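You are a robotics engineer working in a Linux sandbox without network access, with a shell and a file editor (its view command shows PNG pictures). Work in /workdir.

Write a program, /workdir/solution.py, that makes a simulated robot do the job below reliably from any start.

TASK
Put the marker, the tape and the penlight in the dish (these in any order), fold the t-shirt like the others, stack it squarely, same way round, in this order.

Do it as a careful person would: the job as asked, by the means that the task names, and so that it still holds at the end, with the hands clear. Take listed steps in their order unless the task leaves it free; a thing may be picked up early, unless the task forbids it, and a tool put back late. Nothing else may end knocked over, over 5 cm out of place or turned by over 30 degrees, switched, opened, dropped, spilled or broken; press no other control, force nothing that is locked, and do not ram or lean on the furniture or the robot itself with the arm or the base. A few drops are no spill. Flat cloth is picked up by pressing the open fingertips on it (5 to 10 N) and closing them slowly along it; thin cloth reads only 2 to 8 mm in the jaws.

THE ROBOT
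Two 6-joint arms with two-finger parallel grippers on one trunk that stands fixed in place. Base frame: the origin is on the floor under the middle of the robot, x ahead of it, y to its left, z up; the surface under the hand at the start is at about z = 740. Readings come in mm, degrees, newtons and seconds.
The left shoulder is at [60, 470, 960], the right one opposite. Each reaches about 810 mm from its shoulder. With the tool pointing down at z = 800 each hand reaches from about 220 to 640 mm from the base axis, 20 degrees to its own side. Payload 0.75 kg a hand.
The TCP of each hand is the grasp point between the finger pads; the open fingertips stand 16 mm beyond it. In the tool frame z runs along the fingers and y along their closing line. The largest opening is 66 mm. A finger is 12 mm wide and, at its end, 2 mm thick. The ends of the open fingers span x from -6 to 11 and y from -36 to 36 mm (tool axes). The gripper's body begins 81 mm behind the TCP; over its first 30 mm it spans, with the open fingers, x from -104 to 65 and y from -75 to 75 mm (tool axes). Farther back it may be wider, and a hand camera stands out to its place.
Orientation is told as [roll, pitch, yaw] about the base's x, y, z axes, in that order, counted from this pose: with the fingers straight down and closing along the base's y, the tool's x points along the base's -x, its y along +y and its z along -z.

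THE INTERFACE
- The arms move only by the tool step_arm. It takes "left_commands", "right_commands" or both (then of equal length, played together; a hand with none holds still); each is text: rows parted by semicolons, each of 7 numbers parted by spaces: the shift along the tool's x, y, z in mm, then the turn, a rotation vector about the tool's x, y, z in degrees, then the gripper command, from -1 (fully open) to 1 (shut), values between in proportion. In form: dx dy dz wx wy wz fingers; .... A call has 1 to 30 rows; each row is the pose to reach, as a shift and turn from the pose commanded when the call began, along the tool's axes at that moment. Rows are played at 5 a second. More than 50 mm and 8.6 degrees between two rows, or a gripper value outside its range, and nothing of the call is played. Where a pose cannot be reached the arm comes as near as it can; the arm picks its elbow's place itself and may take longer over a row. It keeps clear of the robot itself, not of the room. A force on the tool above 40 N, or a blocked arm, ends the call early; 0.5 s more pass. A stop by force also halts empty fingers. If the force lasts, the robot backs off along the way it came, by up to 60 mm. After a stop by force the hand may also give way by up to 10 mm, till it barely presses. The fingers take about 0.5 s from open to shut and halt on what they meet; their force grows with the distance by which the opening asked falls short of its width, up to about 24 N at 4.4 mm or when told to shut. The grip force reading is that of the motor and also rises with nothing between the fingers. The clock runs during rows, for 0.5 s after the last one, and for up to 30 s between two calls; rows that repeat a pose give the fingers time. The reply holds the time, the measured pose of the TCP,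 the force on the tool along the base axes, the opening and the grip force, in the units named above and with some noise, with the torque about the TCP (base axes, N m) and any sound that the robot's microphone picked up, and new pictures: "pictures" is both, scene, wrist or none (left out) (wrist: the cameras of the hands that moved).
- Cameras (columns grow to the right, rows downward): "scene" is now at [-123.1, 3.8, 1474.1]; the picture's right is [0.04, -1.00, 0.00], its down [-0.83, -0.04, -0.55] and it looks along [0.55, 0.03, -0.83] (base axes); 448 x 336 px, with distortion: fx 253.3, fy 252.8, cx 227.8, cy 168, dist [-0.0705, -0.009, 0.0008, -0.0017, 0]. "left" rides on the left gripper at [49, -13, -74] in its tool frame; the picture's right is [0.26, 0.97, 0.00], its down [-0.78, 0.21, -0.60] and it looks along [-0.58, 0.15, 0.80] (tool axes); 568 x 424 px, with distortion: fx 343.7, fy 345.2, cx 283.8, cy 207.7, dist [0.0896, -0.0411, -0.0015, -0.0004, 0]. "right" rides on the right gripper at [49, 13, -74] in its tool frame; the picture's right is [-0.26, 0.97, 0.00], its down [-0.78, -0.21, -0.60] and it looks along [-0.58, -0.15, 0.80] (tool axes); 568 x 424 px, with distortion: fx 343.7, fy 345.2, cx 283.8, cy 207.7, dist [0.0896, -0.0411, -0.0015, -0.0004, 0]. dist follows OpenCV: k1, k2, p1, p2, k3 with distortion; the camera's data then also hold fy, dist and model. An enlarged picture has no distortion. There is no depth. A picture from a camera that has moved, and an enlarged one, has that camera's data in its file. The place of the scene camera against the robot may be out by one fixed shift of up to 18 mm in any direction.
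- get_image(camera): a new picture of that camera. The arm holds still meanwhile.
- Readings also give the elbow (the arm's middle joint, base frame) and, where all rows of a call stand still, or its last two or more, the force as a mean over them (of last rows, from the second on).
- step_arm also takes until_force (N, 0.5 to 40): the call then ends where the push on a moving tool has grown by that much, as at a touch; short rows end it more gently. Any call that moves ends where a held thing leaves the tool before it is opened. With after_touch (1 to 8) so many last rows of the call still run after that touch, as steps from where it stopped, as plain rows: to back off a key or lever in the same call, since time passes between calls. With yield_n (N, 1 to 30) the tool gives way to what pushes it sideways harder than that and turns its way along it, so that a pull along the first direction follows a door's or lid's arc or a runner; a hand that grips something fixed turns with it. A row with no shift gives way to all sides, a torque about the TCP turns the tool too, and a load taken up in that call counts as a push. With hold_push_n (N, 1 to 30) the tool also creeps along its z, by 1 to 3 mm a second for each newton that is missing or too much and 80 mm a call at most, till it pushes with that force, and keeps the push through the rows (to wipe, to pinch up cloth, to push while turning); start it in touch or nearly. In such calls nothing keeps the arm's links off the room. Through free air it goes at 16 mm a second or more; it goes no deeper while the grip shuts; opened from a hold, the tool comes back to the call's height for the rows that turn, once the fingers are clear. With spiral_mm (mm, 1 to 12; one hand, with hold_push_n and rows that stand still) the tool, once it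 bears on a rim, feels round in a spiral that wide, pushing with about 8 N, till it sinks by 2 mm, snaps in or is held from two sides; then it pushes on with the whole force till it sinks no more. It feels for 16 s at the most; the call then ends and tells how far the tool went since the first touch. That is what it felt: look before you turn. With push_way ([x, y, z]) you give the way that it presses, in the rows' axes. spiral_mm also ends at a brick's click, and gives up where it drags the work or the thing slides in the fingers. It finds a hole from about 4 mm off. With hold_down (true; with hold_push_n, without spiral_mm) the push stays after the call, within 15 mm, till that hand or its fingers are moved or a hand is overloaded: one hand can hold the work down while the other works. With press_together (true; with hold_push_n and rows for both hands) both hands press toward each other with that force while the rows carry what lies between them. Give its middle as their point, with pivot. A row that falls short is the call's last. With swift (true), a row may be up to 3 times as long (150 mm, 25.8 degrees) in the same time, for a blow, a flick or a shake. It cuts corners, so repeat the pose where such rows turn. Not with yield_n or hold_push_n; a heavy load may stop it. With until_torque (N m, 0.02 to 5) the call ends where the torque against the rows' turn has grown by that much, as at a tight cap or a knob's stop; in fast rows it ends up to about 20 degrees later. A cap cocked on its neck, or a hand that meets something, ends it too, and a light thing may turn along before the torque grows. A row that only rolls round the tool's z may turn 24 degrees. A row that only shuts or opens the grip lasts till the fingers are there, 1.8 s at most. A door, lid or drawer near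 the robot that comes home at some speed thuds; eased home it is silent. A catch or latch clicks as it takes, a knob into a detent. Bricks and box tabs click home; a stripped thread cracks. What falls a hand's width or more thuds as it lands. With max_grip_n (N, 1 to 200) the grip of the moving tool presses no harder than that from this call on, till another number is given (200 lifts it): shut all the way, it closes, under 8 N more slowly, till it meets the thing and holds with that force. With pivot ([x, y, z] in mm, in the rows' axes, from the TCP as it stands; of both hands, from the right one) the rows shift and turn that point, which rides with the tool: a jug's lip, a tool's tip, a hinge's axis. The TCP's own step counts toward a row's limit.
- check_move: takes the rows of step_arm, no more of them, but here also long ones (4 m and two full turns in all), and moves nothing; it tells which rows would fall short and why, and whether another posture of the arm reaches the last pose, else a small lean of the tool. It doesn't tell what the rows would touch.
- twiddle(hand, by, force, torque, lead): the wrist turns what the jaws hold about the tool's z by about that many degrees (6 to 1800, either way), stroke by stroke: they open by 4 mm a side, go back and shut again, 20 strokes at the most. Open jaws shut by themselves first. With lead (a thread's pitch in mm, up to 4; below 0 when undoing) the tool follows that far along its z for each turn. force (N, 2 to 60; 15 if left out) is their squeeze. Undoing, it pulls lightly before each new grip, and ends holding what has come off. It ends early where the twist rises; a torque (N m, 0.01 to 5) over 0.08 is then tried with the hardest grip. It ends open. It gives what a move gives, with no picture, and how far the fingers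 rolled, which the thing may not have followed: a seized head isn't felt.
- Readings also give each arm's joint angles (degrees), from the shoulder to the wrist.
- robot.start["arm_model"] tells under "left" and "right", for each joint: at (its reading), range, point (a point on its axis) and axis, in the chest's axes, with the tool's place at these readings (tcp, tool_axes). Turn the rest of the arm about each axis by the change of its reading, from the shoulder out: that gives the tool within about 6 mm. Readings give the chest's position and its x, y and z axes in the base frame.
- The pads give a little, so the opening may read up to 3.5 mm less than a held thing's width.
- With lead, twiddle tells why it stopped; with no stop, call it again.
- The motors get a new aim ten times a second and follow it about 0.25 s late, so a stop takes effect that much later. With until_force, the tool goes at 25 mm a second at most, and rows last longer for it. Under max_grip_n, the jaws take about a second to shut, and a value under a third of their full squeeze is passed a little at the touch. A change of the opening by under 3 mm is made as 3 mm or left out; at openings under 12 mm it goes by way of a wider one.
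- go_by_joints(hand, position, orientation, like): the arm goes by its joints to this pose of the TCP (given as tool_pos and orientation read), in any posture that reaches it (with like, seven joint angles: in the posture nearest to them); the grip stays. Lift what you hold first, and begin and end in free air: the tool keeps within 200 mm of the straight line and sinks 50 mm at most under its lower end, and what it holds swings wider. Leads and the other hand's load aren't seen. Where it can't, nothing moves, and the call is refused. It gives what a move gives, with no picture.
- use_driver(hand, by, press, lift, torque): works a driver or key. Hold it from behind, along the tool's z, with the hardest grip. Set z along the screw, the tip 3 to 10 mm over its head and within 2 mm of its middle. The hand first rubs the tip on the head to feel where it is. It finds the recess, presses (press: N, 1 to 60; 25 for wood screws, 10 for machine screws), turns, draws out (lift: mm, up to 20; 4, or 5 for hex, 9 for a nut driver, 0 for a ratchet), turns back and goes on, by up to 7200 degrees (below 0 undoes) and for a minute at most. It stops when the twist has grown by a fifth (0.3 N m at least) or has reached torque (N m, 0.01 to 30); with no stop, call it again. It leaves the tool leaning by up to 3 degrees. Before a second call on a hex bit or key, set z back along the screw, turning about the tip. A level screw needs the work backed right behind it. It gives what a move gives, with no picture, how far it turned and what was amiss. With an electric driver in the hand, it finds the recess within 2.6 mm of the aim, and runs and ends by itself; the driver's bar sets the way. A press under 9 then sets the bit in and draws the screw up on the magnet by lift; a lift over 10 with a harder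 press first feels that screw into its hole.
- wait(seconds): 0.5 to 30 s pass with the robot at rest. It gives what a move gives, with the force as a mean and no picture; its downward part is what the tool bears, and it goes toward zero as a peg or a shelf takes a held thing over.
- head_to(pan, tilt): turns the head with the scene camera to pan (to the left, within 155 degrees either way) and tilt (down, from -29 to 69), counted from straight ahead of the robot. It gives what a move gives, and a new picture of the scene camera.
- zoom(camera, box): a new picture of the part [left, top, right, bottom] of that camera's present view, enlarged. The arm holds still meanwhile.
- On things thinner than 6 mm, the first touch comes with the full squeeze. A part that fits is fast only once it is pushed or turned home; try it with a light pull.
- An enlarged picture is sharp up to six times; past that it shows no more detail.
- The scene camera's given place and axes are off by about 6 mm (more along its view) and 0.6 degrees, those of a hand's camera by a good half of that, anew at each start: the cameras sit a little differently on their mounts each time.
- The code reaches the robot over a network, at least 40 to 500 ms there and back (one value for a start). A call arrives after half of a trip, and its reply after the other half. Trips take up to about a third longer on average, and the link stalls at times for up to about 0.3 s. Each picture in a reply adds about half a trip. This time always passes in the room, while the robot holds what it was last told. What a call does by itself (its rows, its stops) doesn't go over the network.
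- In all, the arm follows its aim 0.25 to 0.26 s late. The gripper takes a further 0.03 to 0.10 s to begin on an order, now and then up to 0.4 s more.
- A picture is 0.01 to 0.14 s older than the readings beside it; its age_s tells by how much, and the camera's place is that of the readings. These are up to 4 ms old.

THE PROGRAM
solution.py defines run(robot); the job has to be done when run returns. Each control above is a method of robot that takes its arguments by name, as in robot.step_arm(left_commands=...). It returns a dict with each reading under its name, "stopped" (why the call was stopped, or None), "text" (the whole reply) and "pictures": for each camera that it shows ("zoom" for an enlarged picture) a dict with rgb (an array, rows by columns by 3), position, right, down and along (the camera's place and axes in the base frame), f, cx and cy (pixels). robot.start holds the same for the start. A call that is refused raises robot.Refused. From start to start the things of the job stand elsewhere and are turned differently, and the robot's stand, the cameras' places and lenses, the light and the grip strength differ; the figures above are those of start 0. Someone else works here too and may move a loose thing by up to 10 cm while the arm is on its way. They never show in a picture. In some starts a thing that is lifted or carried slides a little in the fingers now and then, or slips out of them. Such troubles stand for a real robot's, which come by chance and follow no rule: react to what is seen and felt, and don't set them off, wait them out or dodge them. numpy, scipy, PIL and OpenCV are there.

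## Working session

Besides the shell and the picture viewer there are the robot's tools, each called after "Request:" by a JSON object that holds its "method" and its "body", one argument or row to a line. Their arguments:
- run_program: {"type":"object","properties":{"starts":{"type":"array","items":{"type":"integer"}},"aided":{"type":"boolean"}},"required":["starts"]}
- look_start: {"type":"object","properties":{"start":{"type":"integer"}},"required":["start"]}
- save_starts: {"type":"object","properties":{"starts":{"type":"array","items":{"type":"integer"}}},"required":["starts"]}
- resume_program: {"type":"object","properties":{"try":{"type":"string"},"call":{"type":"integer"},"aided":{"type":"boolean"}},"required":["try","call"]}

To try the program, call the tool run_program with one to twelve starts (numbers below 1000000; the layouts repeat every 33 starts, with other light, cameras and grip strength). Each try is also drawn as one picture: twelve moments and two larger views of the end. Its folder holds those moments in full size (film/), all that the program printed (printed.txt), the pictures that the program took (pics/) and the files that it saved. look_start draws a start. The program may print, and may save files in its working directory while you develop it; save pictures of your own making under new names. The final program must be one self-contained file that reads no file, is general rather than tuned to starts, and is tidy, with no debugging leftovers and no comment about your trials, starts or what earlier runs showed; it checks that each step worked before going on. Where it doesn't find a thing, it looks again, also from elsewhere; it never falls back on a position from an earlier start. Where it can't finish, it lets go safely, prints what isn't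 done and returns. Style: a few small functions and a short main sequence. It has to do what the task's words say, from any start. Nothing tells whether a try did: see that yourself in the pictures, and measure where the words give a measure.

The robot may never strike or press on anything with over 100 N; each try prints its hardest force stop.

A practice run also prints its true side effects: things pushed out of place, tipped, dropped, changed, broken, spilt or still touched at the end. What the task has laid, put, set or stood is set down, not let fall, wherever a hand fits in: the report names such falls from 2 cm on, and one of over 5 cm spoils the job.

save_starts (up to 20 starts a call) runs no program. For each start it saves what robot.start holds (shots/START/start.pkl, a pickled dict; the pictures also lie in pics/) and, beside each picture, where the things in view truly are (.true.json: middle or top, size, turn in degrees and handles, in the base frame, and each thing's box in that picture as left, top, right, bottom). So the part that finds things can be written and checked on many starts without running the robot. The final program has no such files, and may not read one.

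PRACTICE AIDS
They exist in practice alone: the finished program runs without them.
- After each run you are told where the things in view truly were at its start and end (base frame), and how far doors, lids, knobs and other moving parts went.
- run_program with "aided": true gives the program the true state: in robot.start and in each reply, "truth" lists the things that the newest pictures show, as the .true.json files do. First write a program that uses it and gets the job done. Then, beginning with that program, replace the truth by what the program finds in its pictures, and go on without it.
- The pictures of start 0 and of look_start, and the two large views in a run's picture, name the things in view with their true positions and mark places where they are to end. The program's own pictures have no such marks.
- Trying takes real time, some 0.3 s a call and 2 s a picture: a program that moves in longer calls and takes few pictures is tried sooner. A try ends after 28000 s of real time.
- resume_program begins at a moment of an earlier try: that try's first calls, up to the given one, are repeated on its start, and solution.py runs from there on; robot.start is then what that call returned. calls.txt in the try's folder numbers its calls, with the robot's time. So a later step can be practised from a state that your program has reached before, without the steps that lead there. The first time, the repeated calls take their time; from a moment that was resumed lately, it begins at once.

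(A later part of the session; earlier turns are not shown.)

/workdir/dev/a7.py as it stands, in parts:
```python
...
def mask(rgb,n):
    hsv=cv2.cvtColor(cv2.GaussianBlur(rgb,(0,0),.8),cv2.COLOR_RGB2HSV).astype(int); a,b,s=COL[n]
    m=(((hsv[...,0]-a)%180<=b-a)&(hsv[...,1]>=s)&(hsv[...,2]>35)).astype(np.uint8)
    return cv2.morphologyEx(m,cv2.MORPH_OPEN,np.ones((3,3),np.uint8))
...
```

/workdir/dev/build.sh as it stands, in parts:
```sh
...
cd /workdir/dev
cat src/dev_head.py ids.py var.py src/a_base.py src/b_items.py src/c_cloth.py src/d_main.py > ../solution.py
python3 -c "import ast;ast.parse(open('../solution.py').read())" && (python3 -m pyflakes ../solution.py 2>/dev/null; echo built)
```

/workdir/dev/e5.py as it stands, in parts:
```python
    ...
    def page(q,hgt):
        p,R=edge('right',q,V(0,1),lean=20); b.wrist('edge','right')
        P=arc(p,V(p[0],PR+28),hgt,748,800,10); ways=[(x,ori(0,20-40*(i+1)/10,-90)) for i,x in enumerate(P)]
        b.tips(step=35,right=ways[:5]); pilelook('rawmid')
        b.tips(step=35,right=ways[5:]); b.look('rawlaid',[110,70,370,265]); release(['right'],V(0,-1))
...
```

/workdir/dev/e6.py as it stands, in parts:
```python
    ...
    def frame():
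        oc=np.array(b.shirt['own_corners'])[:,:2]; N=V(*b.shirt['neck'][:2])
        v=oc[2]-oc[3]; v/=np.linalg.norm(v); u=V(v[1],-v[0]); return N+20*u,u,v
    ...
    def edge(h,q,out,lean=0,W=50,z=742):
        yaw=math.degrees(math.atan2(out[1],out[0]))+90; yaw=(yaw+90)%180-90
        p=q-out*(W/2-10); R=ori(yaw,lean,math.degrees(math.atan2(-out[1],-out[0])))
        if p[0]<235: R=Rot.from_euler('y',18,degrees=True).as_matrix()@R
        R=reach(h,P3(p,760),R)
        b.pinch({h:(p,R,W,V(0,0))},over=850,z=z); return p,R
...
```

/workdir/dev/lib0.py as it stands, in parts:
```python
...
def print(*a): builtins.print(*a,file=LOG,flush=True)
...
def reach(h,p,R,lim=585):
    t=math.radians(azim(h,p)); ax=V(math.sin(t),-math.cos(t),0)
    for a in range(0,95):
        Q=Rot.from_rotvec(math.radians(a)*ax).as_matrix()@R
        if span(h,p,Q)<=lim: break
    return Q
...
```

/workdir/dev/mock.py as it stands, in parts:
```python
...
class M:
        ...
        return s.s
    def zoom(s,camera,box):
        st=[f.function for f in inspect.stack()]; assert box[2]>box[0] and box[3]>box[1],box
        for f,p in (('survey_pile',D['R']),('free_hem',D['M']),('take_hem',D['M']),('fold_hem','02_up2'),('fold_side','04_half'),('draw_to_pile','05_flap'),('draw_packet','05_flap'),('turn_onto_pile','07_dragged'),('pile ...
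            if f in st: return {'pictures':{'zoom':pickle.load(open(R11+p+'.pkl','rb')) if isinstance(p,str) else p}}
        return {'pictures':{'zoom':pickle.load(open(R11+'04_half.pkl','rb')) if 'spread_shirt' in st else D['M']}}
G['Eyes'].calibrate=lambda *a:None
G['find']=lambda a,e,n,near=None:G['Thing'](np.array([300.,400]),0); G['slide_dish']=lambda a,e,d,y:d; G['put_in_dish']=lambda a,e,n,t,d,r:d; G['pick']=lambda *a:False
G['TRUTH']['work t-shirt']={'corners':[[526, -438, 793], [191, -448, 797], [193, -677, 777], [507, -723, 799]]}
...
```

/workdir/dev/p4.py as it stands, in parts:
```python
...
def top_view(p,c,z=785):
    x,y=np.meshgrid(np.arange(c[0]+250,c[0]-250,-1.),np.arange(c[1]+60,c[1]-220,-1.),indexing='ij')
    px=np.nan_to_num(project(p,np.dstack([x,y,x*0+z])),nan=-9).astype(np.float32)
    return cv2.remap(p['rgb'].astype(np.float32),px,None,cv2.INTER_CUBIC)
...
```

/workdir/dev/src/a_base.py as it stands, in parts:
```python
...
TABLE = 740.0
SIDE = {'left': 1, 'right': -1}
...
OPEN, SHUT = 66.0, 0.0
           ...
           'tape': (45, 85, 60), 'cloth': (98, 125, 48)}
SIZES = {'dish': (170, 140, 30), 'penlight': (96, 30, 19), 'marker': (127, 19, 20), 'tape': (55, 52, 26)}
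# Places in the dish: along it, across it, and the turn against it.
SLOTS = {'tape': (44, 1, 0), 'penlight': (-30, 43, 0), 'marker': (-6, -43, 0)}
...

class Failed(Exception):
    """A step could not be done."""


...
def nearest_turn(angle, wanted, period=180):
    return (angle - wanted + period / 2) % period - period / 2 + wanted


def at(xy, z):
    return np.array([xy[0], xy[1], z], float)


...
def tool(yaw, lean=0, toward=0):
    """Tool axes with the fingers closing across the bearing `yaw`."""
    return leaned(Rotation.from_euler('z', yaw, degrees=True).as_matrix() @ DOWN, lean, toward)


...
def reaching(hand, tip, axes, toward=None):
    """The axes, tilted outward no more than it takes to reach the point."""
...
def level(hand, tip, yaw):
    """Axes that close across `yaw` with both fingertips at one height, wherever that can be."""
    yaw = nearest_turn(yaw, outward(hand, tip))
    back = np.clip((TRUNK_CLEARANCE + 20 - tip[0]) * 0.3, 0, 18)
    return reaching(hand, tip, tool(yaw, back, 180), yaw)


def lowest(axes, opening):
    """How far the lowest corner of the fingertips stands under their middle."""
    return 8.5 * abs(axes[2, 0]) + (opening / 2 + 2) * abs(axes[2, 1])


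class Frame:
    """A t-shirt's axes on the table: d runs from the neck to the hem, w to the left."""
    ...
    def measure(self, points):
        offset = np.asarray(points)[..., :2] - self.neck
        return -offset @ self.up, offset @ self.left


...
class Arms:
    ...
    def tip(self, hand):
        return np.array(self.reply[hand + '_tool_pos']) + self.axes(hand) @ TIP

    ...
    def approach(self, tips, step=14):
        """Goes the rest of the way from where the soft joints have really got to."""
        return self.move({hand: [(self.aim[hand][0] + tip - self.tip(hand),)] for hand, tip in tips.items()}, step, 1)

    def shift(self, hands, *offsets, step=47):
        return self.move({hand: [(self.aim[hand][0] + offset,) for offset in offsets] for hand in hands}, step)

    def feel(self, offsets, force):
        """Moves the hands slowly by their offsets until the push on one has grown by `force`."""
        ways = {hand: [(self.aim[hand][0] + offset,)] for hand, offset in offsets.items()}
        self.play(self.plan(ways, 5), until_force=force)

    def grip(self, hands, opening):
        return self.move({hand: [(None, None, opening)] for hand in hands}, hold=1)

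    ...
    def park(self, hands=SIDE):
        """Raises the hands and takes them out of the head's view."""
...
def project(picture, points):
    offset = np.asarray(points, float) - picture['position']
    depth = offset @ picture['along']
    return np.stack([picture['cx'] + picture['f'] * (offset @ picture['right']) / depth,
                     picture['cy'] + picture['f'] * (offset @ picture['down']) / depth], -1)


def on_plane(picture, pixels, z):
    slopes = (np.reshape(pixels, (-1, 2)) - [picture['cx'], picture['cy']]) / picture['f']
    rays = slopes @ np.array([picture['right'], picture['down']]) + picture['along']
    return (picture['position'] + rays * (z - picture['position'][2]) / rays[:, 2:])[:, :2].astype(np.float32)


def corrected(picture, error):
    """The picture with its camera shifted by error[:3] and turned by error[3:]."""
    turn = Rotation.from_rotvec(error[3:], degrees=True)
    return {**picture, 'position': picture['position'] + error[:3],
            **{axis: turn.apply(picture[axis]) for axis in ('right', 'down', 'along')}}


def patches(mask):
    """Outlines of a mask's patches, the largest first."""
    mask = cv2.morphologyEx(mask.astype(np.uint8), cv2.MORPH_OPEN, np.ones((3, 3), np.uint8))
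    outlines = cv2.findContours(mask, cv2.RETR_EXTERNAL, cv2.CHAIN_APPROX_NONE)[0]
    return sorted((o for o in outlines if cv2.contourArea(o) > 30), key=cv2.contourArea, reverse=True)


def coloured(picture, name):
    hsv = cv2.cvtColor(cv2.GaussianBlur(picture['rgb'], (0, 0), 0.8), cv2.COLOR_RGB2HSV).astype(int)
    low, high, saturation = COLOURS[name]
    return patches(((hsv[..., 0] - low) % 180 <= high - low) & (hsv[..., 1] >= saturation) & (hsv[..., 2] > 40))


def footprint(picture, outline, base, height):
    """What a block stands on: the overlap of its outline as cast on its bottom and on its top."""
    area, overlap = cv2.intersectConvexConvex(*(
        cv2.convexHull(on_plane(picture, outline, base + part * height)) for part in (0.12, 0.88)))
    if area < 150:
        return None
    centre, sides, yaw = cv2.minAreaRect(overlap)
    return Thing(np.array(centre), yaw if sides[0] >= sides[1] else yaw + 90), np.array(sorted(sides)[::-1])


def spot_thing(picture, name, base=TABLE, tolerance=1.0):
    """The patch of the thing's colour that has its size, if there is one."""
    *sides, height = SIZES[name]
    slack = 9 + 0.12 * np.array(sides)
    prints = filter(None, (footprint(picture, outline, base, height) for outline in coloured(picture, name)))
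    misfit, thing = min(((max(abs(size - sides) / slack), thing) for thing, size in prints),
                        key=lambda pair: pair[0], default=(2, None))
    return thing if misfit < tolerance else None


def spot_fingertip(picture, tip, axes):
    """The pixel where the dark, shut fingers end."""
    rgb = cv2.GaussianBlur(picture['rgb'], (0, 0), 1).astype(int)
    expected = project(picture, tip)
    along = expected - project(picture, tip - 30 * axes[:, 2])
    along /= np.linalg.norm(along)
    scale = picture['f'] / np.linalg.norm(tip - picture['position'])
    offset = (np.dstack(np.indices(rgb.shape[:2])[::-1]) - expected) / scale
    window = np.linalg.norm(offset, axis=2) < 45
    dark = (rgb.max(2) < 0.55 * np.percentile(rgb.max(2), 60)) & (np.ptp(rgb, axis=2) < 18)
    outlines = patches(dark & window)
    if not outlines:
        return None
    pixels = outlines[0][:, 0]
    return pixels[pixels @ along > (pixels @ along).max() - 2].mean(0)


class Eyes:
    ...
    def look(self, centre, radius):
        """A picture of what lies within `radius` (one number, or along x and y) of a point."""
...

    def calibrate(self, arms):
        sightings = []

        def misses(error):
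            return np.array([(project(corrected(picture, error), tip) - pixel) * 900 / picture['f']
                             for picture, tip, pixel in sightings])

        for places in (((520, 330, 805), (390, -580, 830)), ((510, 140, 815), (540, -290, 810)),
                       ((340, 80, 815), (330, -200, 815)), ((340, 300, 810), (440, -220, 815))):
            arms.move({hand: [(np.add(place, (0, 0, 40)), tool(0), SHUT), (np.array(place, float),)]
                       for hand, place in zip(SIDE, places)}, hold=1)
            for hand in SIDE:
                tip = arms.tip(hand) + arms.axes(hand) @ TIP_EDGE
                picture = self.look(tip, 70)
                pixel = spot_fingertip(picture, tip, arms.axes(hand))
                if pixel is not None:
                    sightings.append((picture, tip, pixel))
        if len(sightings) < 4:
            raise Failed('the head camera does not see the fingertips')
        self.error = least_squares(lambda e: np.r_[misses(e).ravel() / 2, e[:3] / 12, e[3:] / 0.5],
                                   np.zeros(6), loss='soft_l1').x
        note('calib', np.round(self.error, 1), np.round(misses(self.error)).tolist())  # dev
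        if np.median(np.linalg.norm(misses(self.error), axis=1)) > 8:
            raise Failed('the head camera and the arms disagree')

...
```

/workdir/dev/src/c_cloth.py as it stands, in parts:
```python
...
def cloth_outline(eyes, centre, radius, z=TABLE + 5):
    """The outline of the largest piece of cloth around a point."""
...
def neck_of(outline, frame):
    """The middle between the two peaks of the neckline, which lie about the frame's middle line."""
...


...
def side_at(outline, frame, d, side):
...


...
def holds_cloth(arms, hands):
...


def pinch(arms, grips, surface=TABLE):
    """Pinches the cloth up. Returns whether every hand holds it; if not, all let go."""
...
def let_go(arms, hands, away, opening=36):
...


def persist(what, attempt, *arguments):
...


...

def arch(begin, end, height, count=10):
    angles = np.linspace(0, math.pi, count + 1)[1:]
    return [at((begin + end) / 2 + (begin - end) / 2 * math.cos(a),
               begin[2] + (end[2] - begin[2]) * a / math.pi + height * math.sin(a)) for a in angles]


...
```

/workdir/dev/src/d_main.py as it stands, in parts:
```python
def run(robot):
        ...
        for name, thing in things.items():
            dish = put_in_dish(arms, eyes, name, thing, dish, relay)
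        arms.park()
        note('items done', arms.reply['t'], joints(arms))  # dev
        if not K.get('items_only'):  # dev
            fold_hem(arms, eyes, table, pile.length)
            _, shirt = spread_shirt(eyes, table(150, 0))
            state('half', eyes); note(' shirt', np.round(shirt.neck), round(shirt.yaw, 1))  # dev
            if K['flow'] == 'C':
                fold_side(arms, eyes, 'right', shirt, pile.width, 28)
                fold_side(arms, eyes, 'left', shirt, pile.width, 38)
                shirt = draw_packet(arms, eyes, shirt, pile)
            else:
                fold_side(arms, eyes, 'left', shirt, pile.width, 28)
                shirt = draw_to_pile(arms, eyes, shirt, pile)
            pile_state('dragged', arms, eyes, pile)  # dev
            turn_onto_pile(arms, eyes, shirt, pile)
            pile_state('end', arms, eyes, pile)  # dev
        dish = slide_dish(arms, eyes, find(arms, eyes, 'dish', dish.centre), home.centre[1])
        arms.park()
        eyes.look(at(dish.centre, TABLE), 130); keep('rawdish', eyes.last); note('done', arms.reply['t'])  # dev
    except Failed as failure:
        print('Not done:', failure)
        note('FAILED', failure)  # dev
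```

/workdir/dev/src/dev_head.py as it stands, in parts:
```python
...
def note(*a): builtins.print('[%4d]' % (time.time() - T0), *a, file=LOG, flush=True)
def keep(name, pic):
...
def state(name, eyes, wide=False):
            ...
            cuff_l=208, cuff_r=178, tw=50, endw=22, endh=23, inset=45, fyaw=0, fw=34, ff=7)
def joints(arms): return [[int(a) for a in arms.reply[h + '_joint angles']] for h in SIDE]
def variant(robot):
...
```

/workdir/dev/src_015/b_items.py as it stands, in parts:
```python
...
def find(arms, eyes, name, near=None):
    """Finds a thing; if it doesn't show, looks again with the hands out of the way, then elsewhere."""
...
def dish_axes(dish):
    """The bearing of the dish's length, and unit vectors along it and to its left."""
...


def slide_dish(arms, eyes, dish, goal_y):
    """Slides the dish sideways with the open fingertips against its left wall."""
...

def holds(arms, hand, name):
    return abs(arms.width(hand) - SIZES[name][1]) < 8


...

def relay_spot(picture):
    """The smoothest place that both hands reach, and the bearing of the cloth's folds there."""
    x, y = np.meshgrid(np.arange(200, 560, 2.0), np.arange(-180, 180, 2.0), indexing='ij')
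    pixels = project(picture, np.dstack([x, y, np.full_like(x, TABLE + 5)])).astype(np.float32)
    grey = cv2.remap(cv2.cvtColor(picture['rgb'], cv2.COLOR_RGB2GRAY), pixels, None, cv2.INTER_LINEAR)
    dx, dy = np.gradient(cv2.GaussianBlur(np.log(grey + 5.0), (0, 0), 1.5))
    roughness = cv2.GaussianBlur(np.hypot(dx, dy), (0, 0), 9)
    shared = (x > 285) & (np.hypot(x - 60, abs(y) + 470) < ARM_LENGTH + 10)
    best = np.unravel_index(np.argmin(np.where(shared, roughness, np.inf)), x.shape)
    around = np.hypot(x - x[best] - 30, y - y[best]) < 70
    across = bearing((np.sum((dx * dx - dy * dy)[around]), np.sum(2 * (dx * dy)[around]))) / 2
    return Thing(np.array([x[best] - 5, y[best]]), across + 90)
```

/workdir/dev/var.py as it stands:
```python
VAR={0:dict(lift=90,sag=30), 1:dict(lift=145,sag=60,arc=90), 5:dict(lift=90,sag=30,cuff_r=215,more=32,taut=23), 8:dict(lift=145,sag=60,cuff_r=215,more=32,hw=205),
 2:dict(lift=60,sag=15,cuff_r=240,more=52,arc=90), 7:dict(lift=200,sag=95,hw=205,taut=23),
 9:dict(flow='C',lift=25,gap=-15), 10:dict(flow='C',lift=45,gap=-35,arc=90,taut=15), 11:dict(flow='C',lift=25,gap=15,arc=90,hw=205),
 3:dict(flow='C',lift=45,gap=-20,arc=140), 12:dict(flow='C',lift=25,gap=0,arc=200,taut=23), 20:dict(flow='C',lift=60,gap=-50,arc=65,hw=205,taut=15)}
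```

View /workdir/dev/out/b.png

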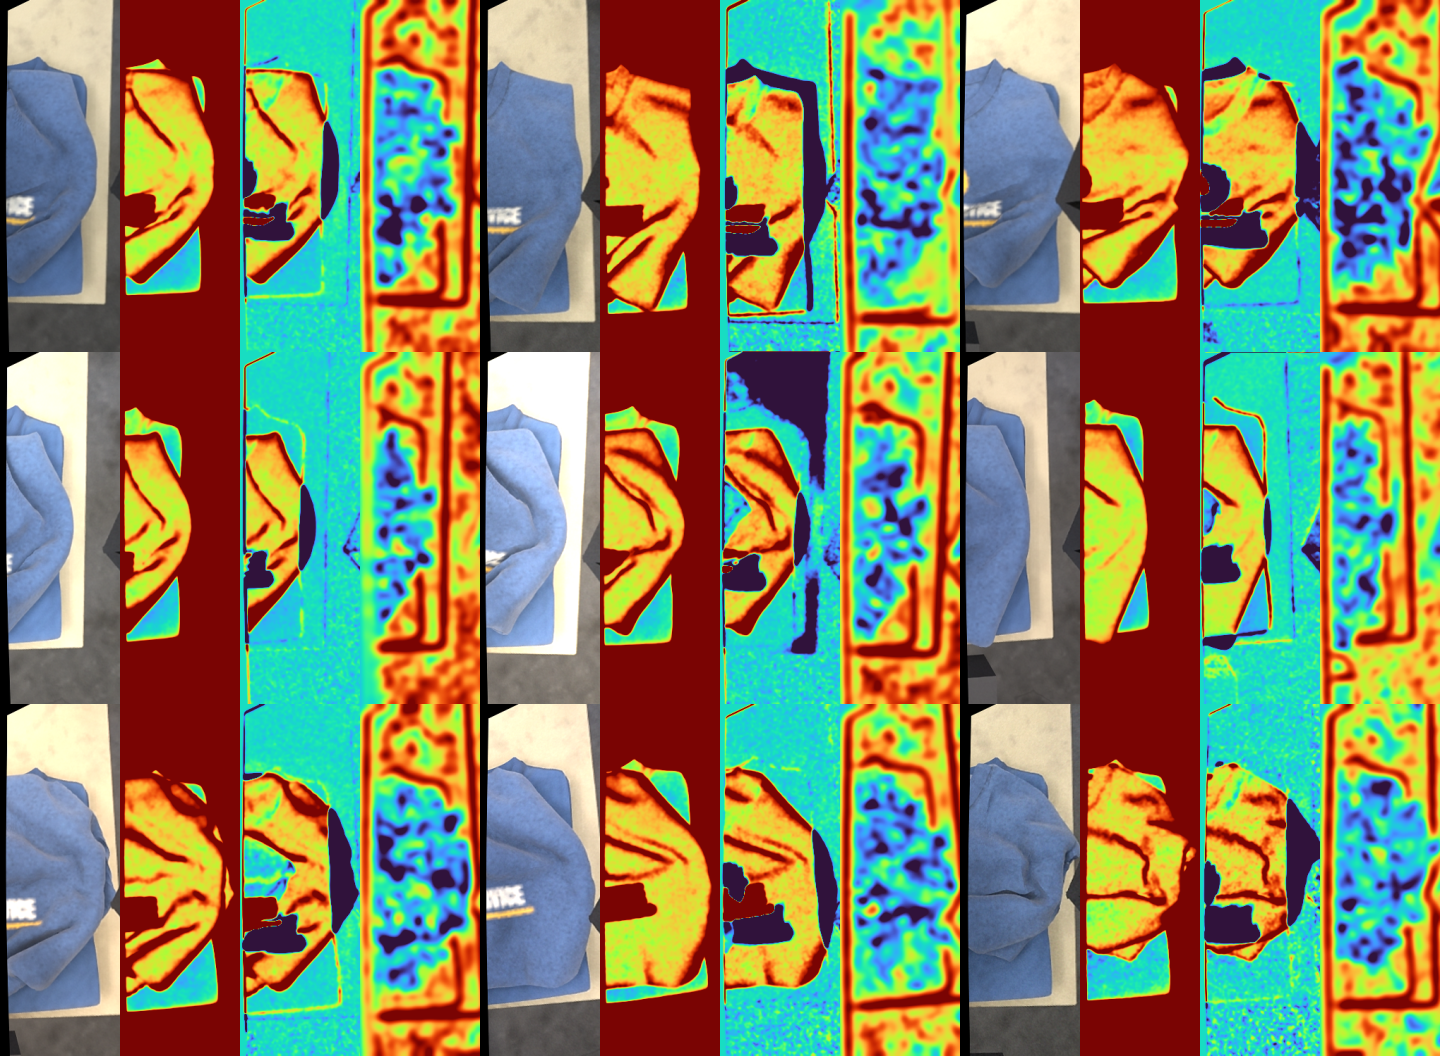

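```bash
cd /workdir/dev; cp -r src src_016; python3 - <<'E'
def between(s,a,b):
    i=s.index(a); j=s.index(b,i) if b else len(s); return s[i:j]
s=open('src/a_base.py').read()
s=s.replace(between(s,"# Places in the dish","class Failed"),'''# Places in the dish, along it and across it: where a thing is lowered, and where it is slid to then.
SLOTS = {'tape': ((30, 3), (54, 3)), 'penlight': ((-24, 31), (-30, 40)), 'marker': ((-4, -39), (-4, -43))}

Thing = namedtuple('Thing', 'centre yaw height', defaults=[0])


''')
s=s.replace("'tape': (55, 52, 26)","'tape': (57, 52, 26)")
s=s.replace("return Thing(np.array(centre), yaw if sides[0] >= sides[1] else yaw + 90),","return Thing(np.array(centre), yaw if sides[0] >= sides[1] else yaw + 90, height),")
s=s.replace(between(s,"def spot_thing","def spot_fingertip"),'''def spot_thing(picture, name, base=TABLE, tolerance=1.0):
    """The patch of the thing's colour that has its size, lying flat or else on its edge, if there is one."""
    length, width, height = SIZES[name]
    outlines = coloured(picture, name)
    for sides, tall in (((length, width), height), ((length, height), width)):
        slack = 9 + 0.12 * np.array(sides)
        prints = filter(None, (footprint(picture, outline, base, tall) for outline in outlines))
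        misfit, thing = min(((max(abs(size - sides) / slack), thing) for thing, size in prints),
                            key=lambda pair: pair[0], default=(2, None))
        if misfit < tolerance:
            return thing
        if name == 'dish':
            break
    return None


''')
s=s.replace('''    def calibrate(self, arms):''','''    def from_hand(self, hand):
        height, width, _ = self.robot.start['pictures'][hand]['rgb'].shape
        return self.robot.zoom(camera=hand, box=[0, 0, width, height])['pictures']['zoom']

    def calibrate(self, arms):''')
s=s.replace('''def corrected(picture, error):''','''def top_view(picture, points):
    """The picture's colours at a grid of points."""
    return cv2.remap(picture['rgb'].astype(np.float32), project(picture, points).astype(np.float32), None, cv2.INTER_LINEAR)


def corrected(picture, error):''')
open('src/a_base.py','w').write(s)

s=open('src/b_items.py').read()
s=s.replace(between(s,"def holds(","def relay_spot"),'''def holds(arms, hand):
    return arms.width(hand) > 11


def off_centre(eyes, hand, name, thing, base):
    """How far the hand's own camera sees the thing to one side of where it was thought to be."""
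    picture = eyes.from_hand(hand)
    keep('hand_' + name, picture)  # dev
    axes = Frame(thing.centre, thing.yaw)
    for outline in coloured(picture, name)[:1]:
        d, w = axes.measure(on_plane(picture, outline, base + 0.8 * thing.height))
        w = w[abs(d) < 24]
        if len(w) and abs(np.ptp(w) - (sum(SIZES[name][1:]) - thing.height)) < 9:
            return np.clip((w.min() + w.max()) / 2, -14, 14) * axes.left
    return np.zeros(2)


def pick(arms, eyes, hand, name, thing, base):
    """Takes a thing from above, after a last look at it. Returns whether the hand holds it."""
    opening = min(SIZES[name][1] + 22, OPEN)
    for _ in range(3):
        axes = level(hand, at(thing.centre, base), thing.yaw)
        arms.move({hand: [(at(thing.centre, base + 125), axes, opening), (at(thing.centre, base + 105),)]})
        seen = spot_thing(eyes.look(at(thing.centre, base), 150), name, base)
        note('pick', hand, name, np.round(thing.centre), round(thing.yaw), seen and (np.round(seen.centre), round(seen.yaw), seen.height), {k: TRUTH.get(name, {}).get(k) for k in ('centre', 'yaw')}); keep('pick_' + name, eyes.last)  # dev
        if not seen:
            return False
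        turned = nearest_turn(seen.yaw - thing.yaw, 0, 90 if name == 'tape' else 180)
        moved = np.linalg.norm(seen.centre - thing.centre)
        thing = Thing(seen.centre, thing.yaw + turned, seen.height)
        if moved < 15 and abs(turned) < 8:
            break
    hover = at(thing.centre, base + thing.height + 9 + lowest(axes, opening))
    arms.move({hand: [(hover + (0, 0, 6),)]})
    arms.approach({hand: hover})
    aside = off_centre(eyes, hand, name, thing, base)
    if np.linalg.norm(aside) > 3:
        arms.approach({hand: hover + at(aside, 0)})
    goal = at(thing.centre + aside, base + 2 + lowest(axes, opening))
    arms.approach({hand: goal})
    note(' down', np.round(aside, 1), np.round(arms.tip(hand) - goal, 1))  # dev
    if arms.tip(hand)[2] > goal[2] + 8:
        arms.shift([hand], (0, 0, 100))
        return False
    arms.grip([hand], SHUT)
    lifted = holds(arms, hand) and arms.shift([hand], (0, 0, 55), step=30) and holds(arms, hand)
    note(' lifted', lifted, arms.width(hand))  # dev
    if not lifted:
        arms.grip([hand], opening)
        arms.shift([hand], (0, 0, 90))
    return lifted


def set_down(arms, hand, entry, place, yaw, base):
    """Carries the held thing low over the table, lowers it at `entry` and leaves it at `place`."""
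    axes, width = level(hand, at(place, base), yaw), arms.width(hand)
    if arms.move({hand: [(at(entry, TABLE + 56), axes), (at(entry, base + 42),)]}, step=35) and holds(arms, hand):
        floor = base + lowest(axes, width)
        arms.approach({hand: at(entry, base + 36)})
        arms.approach({hand: at(entry, floor + 8)})
        arms.approach({hand: at(place, floor + 2)})
        note(' set', np.round(place), round(yaw), np.round(arms.tip(hand) - at(place, floor + 2), 1), arms.width(hand))  # dev
    arms.grip([hand], min(width + 13, OPEN))
    arms.shift([hand], (0, 0, 35), step=18)
    arms.shift([hand], (0, 0, 85))


def in_dish(picture, name, dish):
    """Whether a good part of the thing shows within the dish's walls, and none of it outside."""
    _, along, across = dish_axes(dish)
    length, width, height = SIZES[name]
    for outline in coloured(picture, name):
        for top in (0.8 * height, 0.8 * width):
            points = on_plane(picture, outline, TABLE + 4 + top)
            inside = abs((points - dish.centre) @ np.c_[along, across]) < np.array(SIZES['dish'][:2]) / 2 + 4
            if cv2.contourArea(cv2.convexHull(points)) > 0.3 * length * width and inside.all():
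                return True
    return False


def put_in_dish(arms, eyes, name, thing, dish, relay):
    """Only the left hand reaches the dish: the right one passes things by way of the relay spot."""
    base = TABLE
    for _ in range(7):
        hand = 'left' if thing.centre[1] > -115 else 'right'
        near = thing.centre
        if pick(arms, eyes, hand, name, thing, base):
            base = TABLE + 4
            if hand == 'left':
                dish = spot_thing(eyes.look(at(dish.centre, TABLE), 190), 'dish', tolerance=0.4) or dish
                yaw, along, across = dish_axes(dish)
                set_down(arms, hand, *(dish.centre + a * along + b * across for a, b in SLOTS[name]), yaw, base)
            else:
                set_down(arms, hand, relay.centre, relay.centre, relay.yaw + (90 if name == 'tape' else 0), base)
            near = arms.tip(hand)[:2]
        if hand == 'right':
            arms.move({hand: [(at((380, -420), 960), tool(0))]})
        dish = find(arms, eyes, 'dish', dish.centre)
        if in_dish(eyes.look(at(dish.centre, TABLE), 130), name, dish):
            keep('in_' + name, eyes.last)  # dev
            return dish
        thing = find(arms, eyes, name, near)
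    raise Failed('the %s could not be put in the dish' % name)


''')
s=s.replace('''    pixels = project(picture, np.dstack([x, y, np.full_like(x, TABLE + 5)])).astype(np.float32)
    grey = cv2.remap(cv2.cvtColor(picture['rgb'], cv2.COLOR_RGB2GRAY), pixels, None, cv2.INTER_LINEAR)
''','''    grey = cv2.cvtColor(top_view(picture, np.dstack([x, y, np.full_like(x, TABLE + 5)])), cv2.COLOR_RGB2GRAY)
''')
open('src/b_items.py','w').write(s)

s=open('src/c_cloth.py').read()
s=s[:s.index('def arch')]+'''def arch(begin, end, height, swerve, count=10):
    """Points of a bow from begin to end; swerve maps parts of the way to offsets along x."""
    angles = np.linspace(0, math.pi, count + 1)[1:]
    parts = (1 - np.cos(angles)) / 2
    aside = np.interp(parts, [0, *swerve, 1], [0, *swerve.values(), 0])
    return [at(begin + part * (end - begin) + (x, 0, 0), begin[2] + (end[2] - begin[2]) * a / math.pi + height * math.sin(a))
            for a, part, x in zip(angles, parts, aside)]


def fold_side(arms, eyes, hand, shirt, width, height):
    """Folds a side in, so that its fold comes to lie half the width from the shirt's middle."""
    side = SIDE[hand]
    persist('taking the %s sleeve' % hand, take_cuff, arms, eyes, hand, shirt, K['cuff'])
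    d, w = shirt.measure(arms.tip(hand))
    way = arch(shirt(d, w, TABLE + 12), shirt(d, side * (width + K['slack']) - w, TABLE + height), K['farc'], K['fzig'])
    if not arms.move({hand: [(tip, reaching(hand, tip, tool(shirt.yaw))) for tip in way]}, 35):
        raise Failed('the %s sleeve slipped from the fingers' % hand)
    let_go(arms, [hand], -side * shirt.left)
    arms.park([hand])


def left_fold(eyes, shirt, pile):
    """The frame of the shirt as it lies now, and how far its left fold is from the pile."""
    outline = cloth_outline(eyes, shirt(170, 60), (250, 260))
    fold = np.array([shirt(d, side_at(outline, shirt, d, 1)) for d in range(80, 340, 20)])
    d, w = pile.frame.measure(fold)
    turned = -math.degrees(math.atan(np.polyfit(d, w, 1)[0]))
    now = Frame(neck_of(outline, shirt), pile.frame.yaw + turned)
    note(' fold', round(w.mean() - pile.width / 2), 'turned', round(turned, 1), 'neck', np.round(pile.frame.measure(now.neck)), TRUTH.get('work t-shirt', {}).get('neck'))  # dev
    return now, w.mean() - pile.width / 2


def take_fold(arms, eyes, shirt, d, side):
    """Takes a side of the folded shirt by its edge, one finger beside it and one on it."""
    outline = cloth_outline(eyes, shirt(170, 40 * side), (240, 200))
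    place = shirt(d, side_at(outline, shirt, d, side) - side * (K['tw'] / 2 - 10))
    return pinch(arms, {'right': (place, reaching('right', place, tool(shirt.yaw, 20 * (side > 0), shirt.yaw - 90)), K['tw'])})


def draw_to_pile(arms, eyes, shirt, pile):
    """Draws the folded shirt by its right edge until that lies on the pile's edge."""
    shirt, distance = left_fold(eyes, shirt, pile)
    state('flap', eyes)  # dev
    persist('taking the right fold', take_fold, arms, eyes, shirt, K['drag_d'], -1)
    goal = pile.width + K['gap']
    way = (goal - distance) * pile.frame.left + (pile.frame.measure(shirt.neck)[0] + K['ahead']) * pile.frame.up
    length, start = np.linalg.norm(way), arms.tip('right')[:2]
    along = way / length
    note(' way', np.round(way))  # dev
    stations = [(20, 0), (length - 140, 0), (length - 70, K['lift']), (length - 30, K['lift'])]
    arms.move({'right': [(at(start + gone * along, pile.top + height),) for gone, height in stations]}, 25)
    for _ in range(3):
        now, distance = left_fold(eyes, Frame(shirt.neck + arms.tip('right')[:2] - start, shirt.yaw), pile)
        if distance - goal < 5 or not holds_cloth(arms, ['right']):
            break
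        arms.shift(['right'], at((distance - goal) * along, 0), step=15)
    arms.move({'right': [(at(arms.aim['right'][0], pile.top + 22),)]})
    let_go(arms, ['right'], -shirt.left)
    return now


def turn_onto_pile(arms, eyes, shirt, pile):
    """Turns the folded shirt over its right edge onto the pile, like a page."""
    persist('taking the left fold', take_fold, arms, eyes, shirt, K['turn_d'], 1)
    begin = arms.tip('right')
    end = pile.frame(K['turn_d'] - K['ahead'], K['endw'] - pile.width / 2, pile.top + K['endh'])
    way = arch(at(begin, TABLE + 20), end, K['arc'], K['zig'])
    poses = [(tip, tool(shirt.yaw, lean, shirt.yaw - 90)) for tip, lean in zip(way, np.interp(range(1, 11), (0, 4, 10), K['leans']))]
    for k, part in enumerate((poses[:3], poses[3:5], poses[5:7], poses[7:]) if K['pics'] else (poses,)):
        if k: eyes.look(pile.frame(180, 130, 800), (220, 300)); keep('rawturn%d' % k, eyes.last)  # dev
        if not arms.move({'right': part}, K['turn_step']):
            raise Failed('the left fold slipped from the fingers')
    arms.approach({'right': end})
    let_go(arms, ['right'], -shirt.left, 50)


def pile_from_above(arms, eyes, pile):
    """The pile's right half in the right hand's camera, a pixel a millimetre: how red against blue, and how bright."""
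    arms.move({'right': [(at(arms.aim['right'][0], 920),), (pile.frame(160, -15, 1080), tool(pile.frame.yaw - 75), SHUT),
                         (pile.frame(190, -15, 1080),)]}, hold=1)
    d, w = np.mgrid[-70:440, 40:-230:-1]
    places = pile.frame.neck - d[..., None] * pile.frame.up + w[..., None] * pile.frame.left
    picture = eyes.from_hand('right')
    keep('wpile', picture)  # dev
    rgb = cv2.GaussianBlur(top_view(picture, np.dstack([places, np.full(d.shape, pile.top + 12)])), (0, 0), 1.5) + 1
    return rgb[..., 0] / rgb[..., 2], rgb[..., 2]


def right_corners(mask):
    """The near and the far corner on the right of a mask's largest patch, as (row, column)."""
    outlines = patches(cv2.morphologyEx(mask.astype(np.uint8), cv2.MORPH_OPEN, np.ones((7, 7), np.uint8)))
    if not outlines:
        raise Failed("the hand's camera does not see the t-shirt on the pile")
    points = outlines[0][:, 0, ::-1]
    return np.array([points[reach > reach.max() - 7].mean(0) for reach in (points @ (1, 1), points @ (-1, 1))])


def corner_lags(bare, covered):
    """How far the shirt's right corners are from the pile's, toward the robot and to the right."""
    tables = [((tint > 1) & (light > 0.6 * np.percentile(light, 90))).astype(np.float32) for tint, light in (bare, covered)]
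    misfit = cv2.matchTemplate(tables[1], tables[0][15:-15, 15:-15], cv2.TM_SQDIFF)
    drift = np.array(np.unravel_index(misfit.argmin(), misfit.shape)) - 15
    pile, stack = (tint < 0.78 for tint, _ in (bare, covered))
    shirt = stack & (covered[0] > np.median(bare[0][pile]) + 0.03)
    return right_corners(pile) + drift - right_corners(shirt)


def pull_corner(arms, pile, corner, way, inward):
    """Pinches the shirt a little inside a corner and carries it along the way."""
    place = corner + K['inset'] * inward
    arms.move({'right': [(at(place, pile.top + 130), tool(pile.frame.yaw), K['fw']), (at(place, pile.top + 55),)]})
    arms.approach({'right': at(place, pile.top + 38)})
    arms.feel({'right': (0, 0, -38)}, K['ff'])
    z = arms.tip('right')[2]  # dev
    arms.move({'right': [(arms.tip('right') - (0, 0, 3),)]})
    arms.grip(['right'], SHUT)
    note(' felt', round(z - pile.top), arms.width('right'), arms.reply['right_force'])  # dev
    if holds_cloth(arms, ['right']):
        arms.shift(['right'], (0, 0, K['flift']), at(way, K['flift']), at(way * K['gain'], 12), step=12)
    let_go(arms, ['right'], way / np.linalg.norm(way), K['fw'])


def square_corners(arms, eyes, pile, bare):
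    """Pulls the two corners that trailed in the turn out to the pile's."""
    for turn in range(K['rounds'] + 1):
        lags = corner_lags(bare, pile_from_above(arms, eyes, pile))
        arms.move({'right': [(at((330, -780), 1040), tool(0))]}); eyes.look(pile.frame(180, 0, 790), (230, 200)); state('end%d' % turn, eyes); note(' lags', np.round(lags).tolist())  # dev
        if np.linalg.norm(lags, axis=1).max() < 14 or turn == K['rounds']:
            return
        for (near, right), d, sign in zip(lags, (pile.length + 4, 25), (1, -1)):
            way = -near * pile.frame.up - right * pile.frame.left
            corner = pile.frame(d, -pile.width / 2)[:2] - way
            if np.linalg.norm(way) >= 14:
                pull_corner(arms, pile, corner, way * min(1, 75 / np.linalg.norm(way)), pile.frame.left + sign * pile.frame.up)
'''
open('src/c_cloth.py','w').write(s)
m=open('src/d_main.py').read()
m=m.replace(between(m,"            if K['flow']","        dish = slide_dish(arms, eyes, find"),'''            fold_side(arms, eyes, 'right', shirt, pile.width, K['fh'])
            fold_side(arms, eyes, 'left', shirt, pile.width, K['fh'] + K['fh2'])
            shirt = draw_to_pile(arms, eyes, shirt, pile)
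            bare = pile_from_above(arms, eyes, pile)
            arms.move({'right': [(at((330, -700), 1000), tool(0))]})
            eyes.look(pile.frame(180, 140, 790), (230, 340)); state('dragged', eyes)  # dev
            turn_onto_pile(arms, eyes, shirt, pile)
            square_corners(arms, eyes, pile, bare)
''')
open('src/d_main.py','w').write(m)
h=open('src/dev_head.py').read()
h=h.replace(between(h,"BASE =","def joints"),'''BASE = dict(hw=195, W=44, out=8, land=98, apex=-15, run=30, lean=-35, endz=22, back=430, taut=19, ahead=4, more=4,
            cuff=208, slack=30, farc=100, fzig={}, fh=28, fh2=0, drag_d=185, lift=35, gap=-25, tw=50,
            turn_d=180, arc=65, zig={}, leans=(20, 4, -20), turn_step=35, pics=1, endw=22, endh=23,
            inset=42, fw=36, ff=7, flift=18, gain=1.1, rounds=1)
''')
open('src/dev_head.py','w').write(h)
open('var.py','w').write('''VAR={0:dict(turn_d=215,cuff=225), 1:dict(turn_d=250,cuff=240), 5:dict(turn_d=285,fzig={.4:30}), 8:dict(zig={.25:70,.65:0},fzig={.4:60}),
 2:dict(zig={.3:100,.7:-30},farc=60), 7:dict(turn_d=215,zig={.25:50,.65:0},farc=140),
 9:dict(turn_d=200,arc=45,leans=(20,-25,-35),cuff=225,fzig={.4:30}), 10:dict(turn_d=215,arc=130,zig={.3:70,.7:0},fh=20), 11:dict(turn_d=200,leans=(20,-35,-45),tw=62,cuff=225,farc=60),
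 3:dict(turn_d=200,turn_step=47,pics=0,arc=80,cuff=225,farc=140), 12:dict(turn_d=235,arc=110,slack=10), 20:dict(turn_d=235,zig={.3:-40,.7:0},cuff=240,fzig={.4:-30})}
''')
k=open('mock.py').read()
k=k.replace("    def zoom(s,camera,box):\n","""    def zoom(s,camera,box):
        if camera!='scene':
            import glob; st=[f.function for f in inspect.stack()]
            return {'pictures':{'zoom':pickle.load(open(glob.glob('/workdir/runs/016_start9/*_w%s01.pkl'%('end' if 'square_corners' in st else 'dragged'))[0],'rb'))}}
""")
k=k.replace("G['find']=","if os.environ.get('ITEMS'):\n    m=M(0); a,e=G['Arms'](m),G['Eyes'](m); G['K'].update(G['BASE']); t=G['spot_thing'](D['M'],'marker'); G['spot_thing']=lambda *a,**k:t; G['holds']=lambda *a:True; G['find']=lambda *a:t\n    try: G['put_in_dish'](a,e,'marker',t,t,G['relay_spot'](D['M']))\n    except G['Failed'] as f: print(f)\nG['find']=")
open('mock.py','w').write(k)
E
./build.sh; ITEMS=1 python3 mock.py 2 3; grep -A3 "lags" /tmp/mock/log.txt | cut -c1-200|tail -6; cat > p6.py <<'E'
import os,sys,glob,pickle,numpy as np
os.chdir('/tmp/mock'); G={}; exec(open('/workdir/solution.py').read(),G); G['keep']=lambda *a:None
class A:
    aim={'right':[np.zeros(3)]}
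    def move(s,*a,**k): pass
for s in '9,10,11,20,0,7,1,2,12,5'.split(','):
    off={'2':(100,0),'3':(100,0),'7':(0,50),'12':(50,50),'20':(0,-50)}.get(s,(0,0))
    pile=G['Pile'](G['Frame'](np.add((562,-586),off),0),355,279,776)
    L=lambda n:pickle.load(open(glob.glob(f'/workdir/runs/016_start{s}/*_{n}.pkl')[0],'rb'))
    v=[G['pile_from_above'](A(),type('E',(),{'from_hand':lambda s,h:L(n)})(),pile) for n in ('wdragged01','wend01')]
    c=np.array(L('end')['TRUTH']['work t-shirt']['corners'])[:,:2]-off
    print(s,np.round(G['corner_lags'](*v)).tolist(),[(c[np.argmax(c@u)]-g).tolist() for u,g in (((-1,-1),(196,-729)),((1,-1),(543,-729)))])
E
python3 p6.py
```

```text
built
2 93 153.70000000000005
3 90 153.60000000000002
--
[   0]  lags [[49.0, 38.0], [6.0, 12.0]]
[   0]  felt 0 3 [0.5, 0.7, 0.4]
[   0] end1 {'cor': [[526, -438, 793], [191, -448, 797], [193, -677, 777], [507, -723, 799]]} None
[   0]  lags [[49.0, 38.0], [6.0, 12.0]]
[   0] done 153.60000000000002
9 [[51.0, 36.0], [5.0, 12.0]] [[45.0, 87.0], [-18.0, 35.0]]
10 [[-6.0, 43.0], [10.0, -16.0]] [[41.0, 68.0], [-13.0, 2.0]]
11 [[47.0, 48.0], [4.0, 9.0]] [[76.0, 59.0], [-21.0, 32.0]]
20 [[28.0, 48.0], [13.0, 36.0]] [[24.0, 101.0], [-36.0, 47.0]]
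0 [[50.0, 39.0], [15.0, 38.0]] [[37.0, 80.0], [-32.0, 52.0]]
7 [[-17.0, 52.0], [-12.0, 29.0]] [[5.0, 77.0], [-33.0, 52.0]]
1 [[61.0, 40.0], [-11.0, 2.0]] [[58.0, 74.0], [-35.0, 31.0]]
2 [[14.0, 18.0], [9.0, 41.0]] [[50.0, 28.0], [-16.0, 75.0]]
12 [[78.0, 15.0], [-20.0, -5.0]] [[104.0, 28.0], [-52.0, 10.0]]
5 [[-5.0, 55.0], [6.0, 63.0]] [[44.0, 71.0], [-20.0, 89.0]]
```

```bash
cd /workdir/dev; python3 - <<'E'
def between(s,a,b):
    i=s.index(a); j=s.index(b,i) if b else len(s); return s[i:j]
s=open('src/c_cloth.py').read()
s=s.replace(between(s,'def pile_from_above','def pull_corner'),'''def pile_from_above(arms, eyes, pile):
    """A picture of the pile's right half by the right hand's camera, always from the same place."""
    arms.move({'right': [(at(arms.aim['right'][0], 920),), (pile.frame(160, -15, 1080), tool(pile.frame.yaw - 75), SHUT),
                         (pile.frame(190, -15, 1080),)]}, hold=1)
    picture = eyes.from_hand('right')
    keep('wpile', picture)  # dev
    return picture


def tint(picture):
    """Red against blue: over 1 on the table, under 0.78 on cloth, and lower on the pile than on the t-shirt."""
    rgb = cv2.GaussianBlur(picture['rgb'].astype(np.float32), (0, 0), 1.5) + 1
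    return rgb[..., 0] / rgb[..., 2]


def right_corners(picture, mask, shift, frame, z):
    """The near and the far corner on the right of a mask's largest patch."""
    outlines = patches(cv2.morphologyEx(mask.astype(np.uint8), cv2.MORPH_OPEN, np.ones((7, 7), np.uint8)))
    if not outlines:
        raise Failed("the hand's camera does not see the t-shirt on the pile")
    points = on_plane(picture, outlines[0] - shift, z)
    d, w = frame.measure(points)
    return np.array([points[reach > reach.max() - 5].mean(0) for reach in (d - w, -d - w)])


def corner_lags(bare, covered, pile):
    """The ways from the shirt's two right corners to the pile's, out of pictures without and with the shirt."""
    tables = [((tint(picture) > 1) & (picture['rgb'][..., 0] > 0.6 * np.percentile(picture['rgb'][..., 0], 95))).astype(np.float32)
              for picture in (bare, covered)]
    drift = np.subtract(cv2.minMaxLoc(cv2.matchTemplate(tables[1], tables[0][15:-15, 15:-15], cv2.TM_SQDIFF))[2], 15)
    before, after = tint(bare), tint(covered)
    shirt = (after < 0.78) & (after > np.median(before[before < 0.78]) + 0.03)
    return (right_corners(bare, before < 0.78, 0, pile.frame, pile.top - 8)
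            - right_corners(bare, shirt, drift, pile.frame, pile.top + 20))


''')
s=s.replace("lags = corner_lags(bare, pile_from_above(arms, eyes, pile))","lags = corner_lags(bare, pile_from_above(arms, eyes, pile), pile)")
s=s.replace('''        for (near, right), d, sign in zip(lags, (pile.length + 4, 25), (1, -1)):
            way = -near * pile.frame.up - right * pile.frame.left
''','''        for way, d, sign in zip(lags, (pile.length + 4, 30), (1, -1)):
''')
open('src/c_cloth.py','w').write(s)
p=open('p6.py').read().replace("G['corner_lags'](*v)","-G['corner_lags'](*v,pile)").replace("(543,-729)","(530,-729)")
open('p6.py','w').write(p)
s=open('src/a_base.py').read()
s=s.replace(between(s,'def top_view','def corrected'),''); open('src/a_base.py','w').write(s)
s=open('src/b_items.py').read()
s=s.replace('''    grey = cv2.cvtColor(top_view(picture, np.dstack([x, y, np.full_like(x, TABLE + 5)])), cv2.COLOR_RGB2GRAY)
''','''    pixels = project(picture, np.dstack([x, y, np.full_like(x, TABLE + 5)])).astype(np.float32)
    grey = cv2.remap(cv2.cvtColor(picture['rgb'], cv2.COLOR_RGB2GRAY), pixels, None, cv2.INTER_LINEAR)
'''); open('src/b_items.py','w').write(s)
E
./build.sh; python3 p6.py; ITEMS=1 python3 mock.py 2 3
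```

```text
built
9 [[59.0, 46.0], [-6.0, 20.0]] [[45.0, 87.0], [-5.0, 35.0]]
10 [[6.0, 52.0], [-3.0, -6.0]] [[41.0, 68.0], [0.0, 2.0]]
11 [[63.0, 53.0], [-8.0, 20.0]] [[76.0, 59.0], [-8.0, 32.0]]
20 [[34.0, 56.0], [-0.0, 41.0]] [[24.0, 101.0], [-23.0, 47.0]]
0 [[57.0, 48.0], [2.0, 48.0]] [[37.0, 80.0], [-19.0, 52.0]]
7 [[-8.0, 61.0], [-23.0, 37.0]] [[5.0, 77.0], [-20.0, 52.0]]
1 [[94.0, 23.0], [-26.0, 6.0]] [[58.0, 74.0], [-22.0, 31.0]]
2 [[22.0, 30.0], [-6.0, 52.0]] [[50.0, 28.0], [-3.0, 75.0]]
12 [[91.0, 23.0], [-30.0, 4.0]] [[104.0, 28.0], [-39.0, 10.0]]
5 [[5.0, 62.0], [0.0, 47.0]] [[44.0, 71.0], [-7.0, 89.0]]
2 101 163.10000000000008
3 98 163.00000000000006
```

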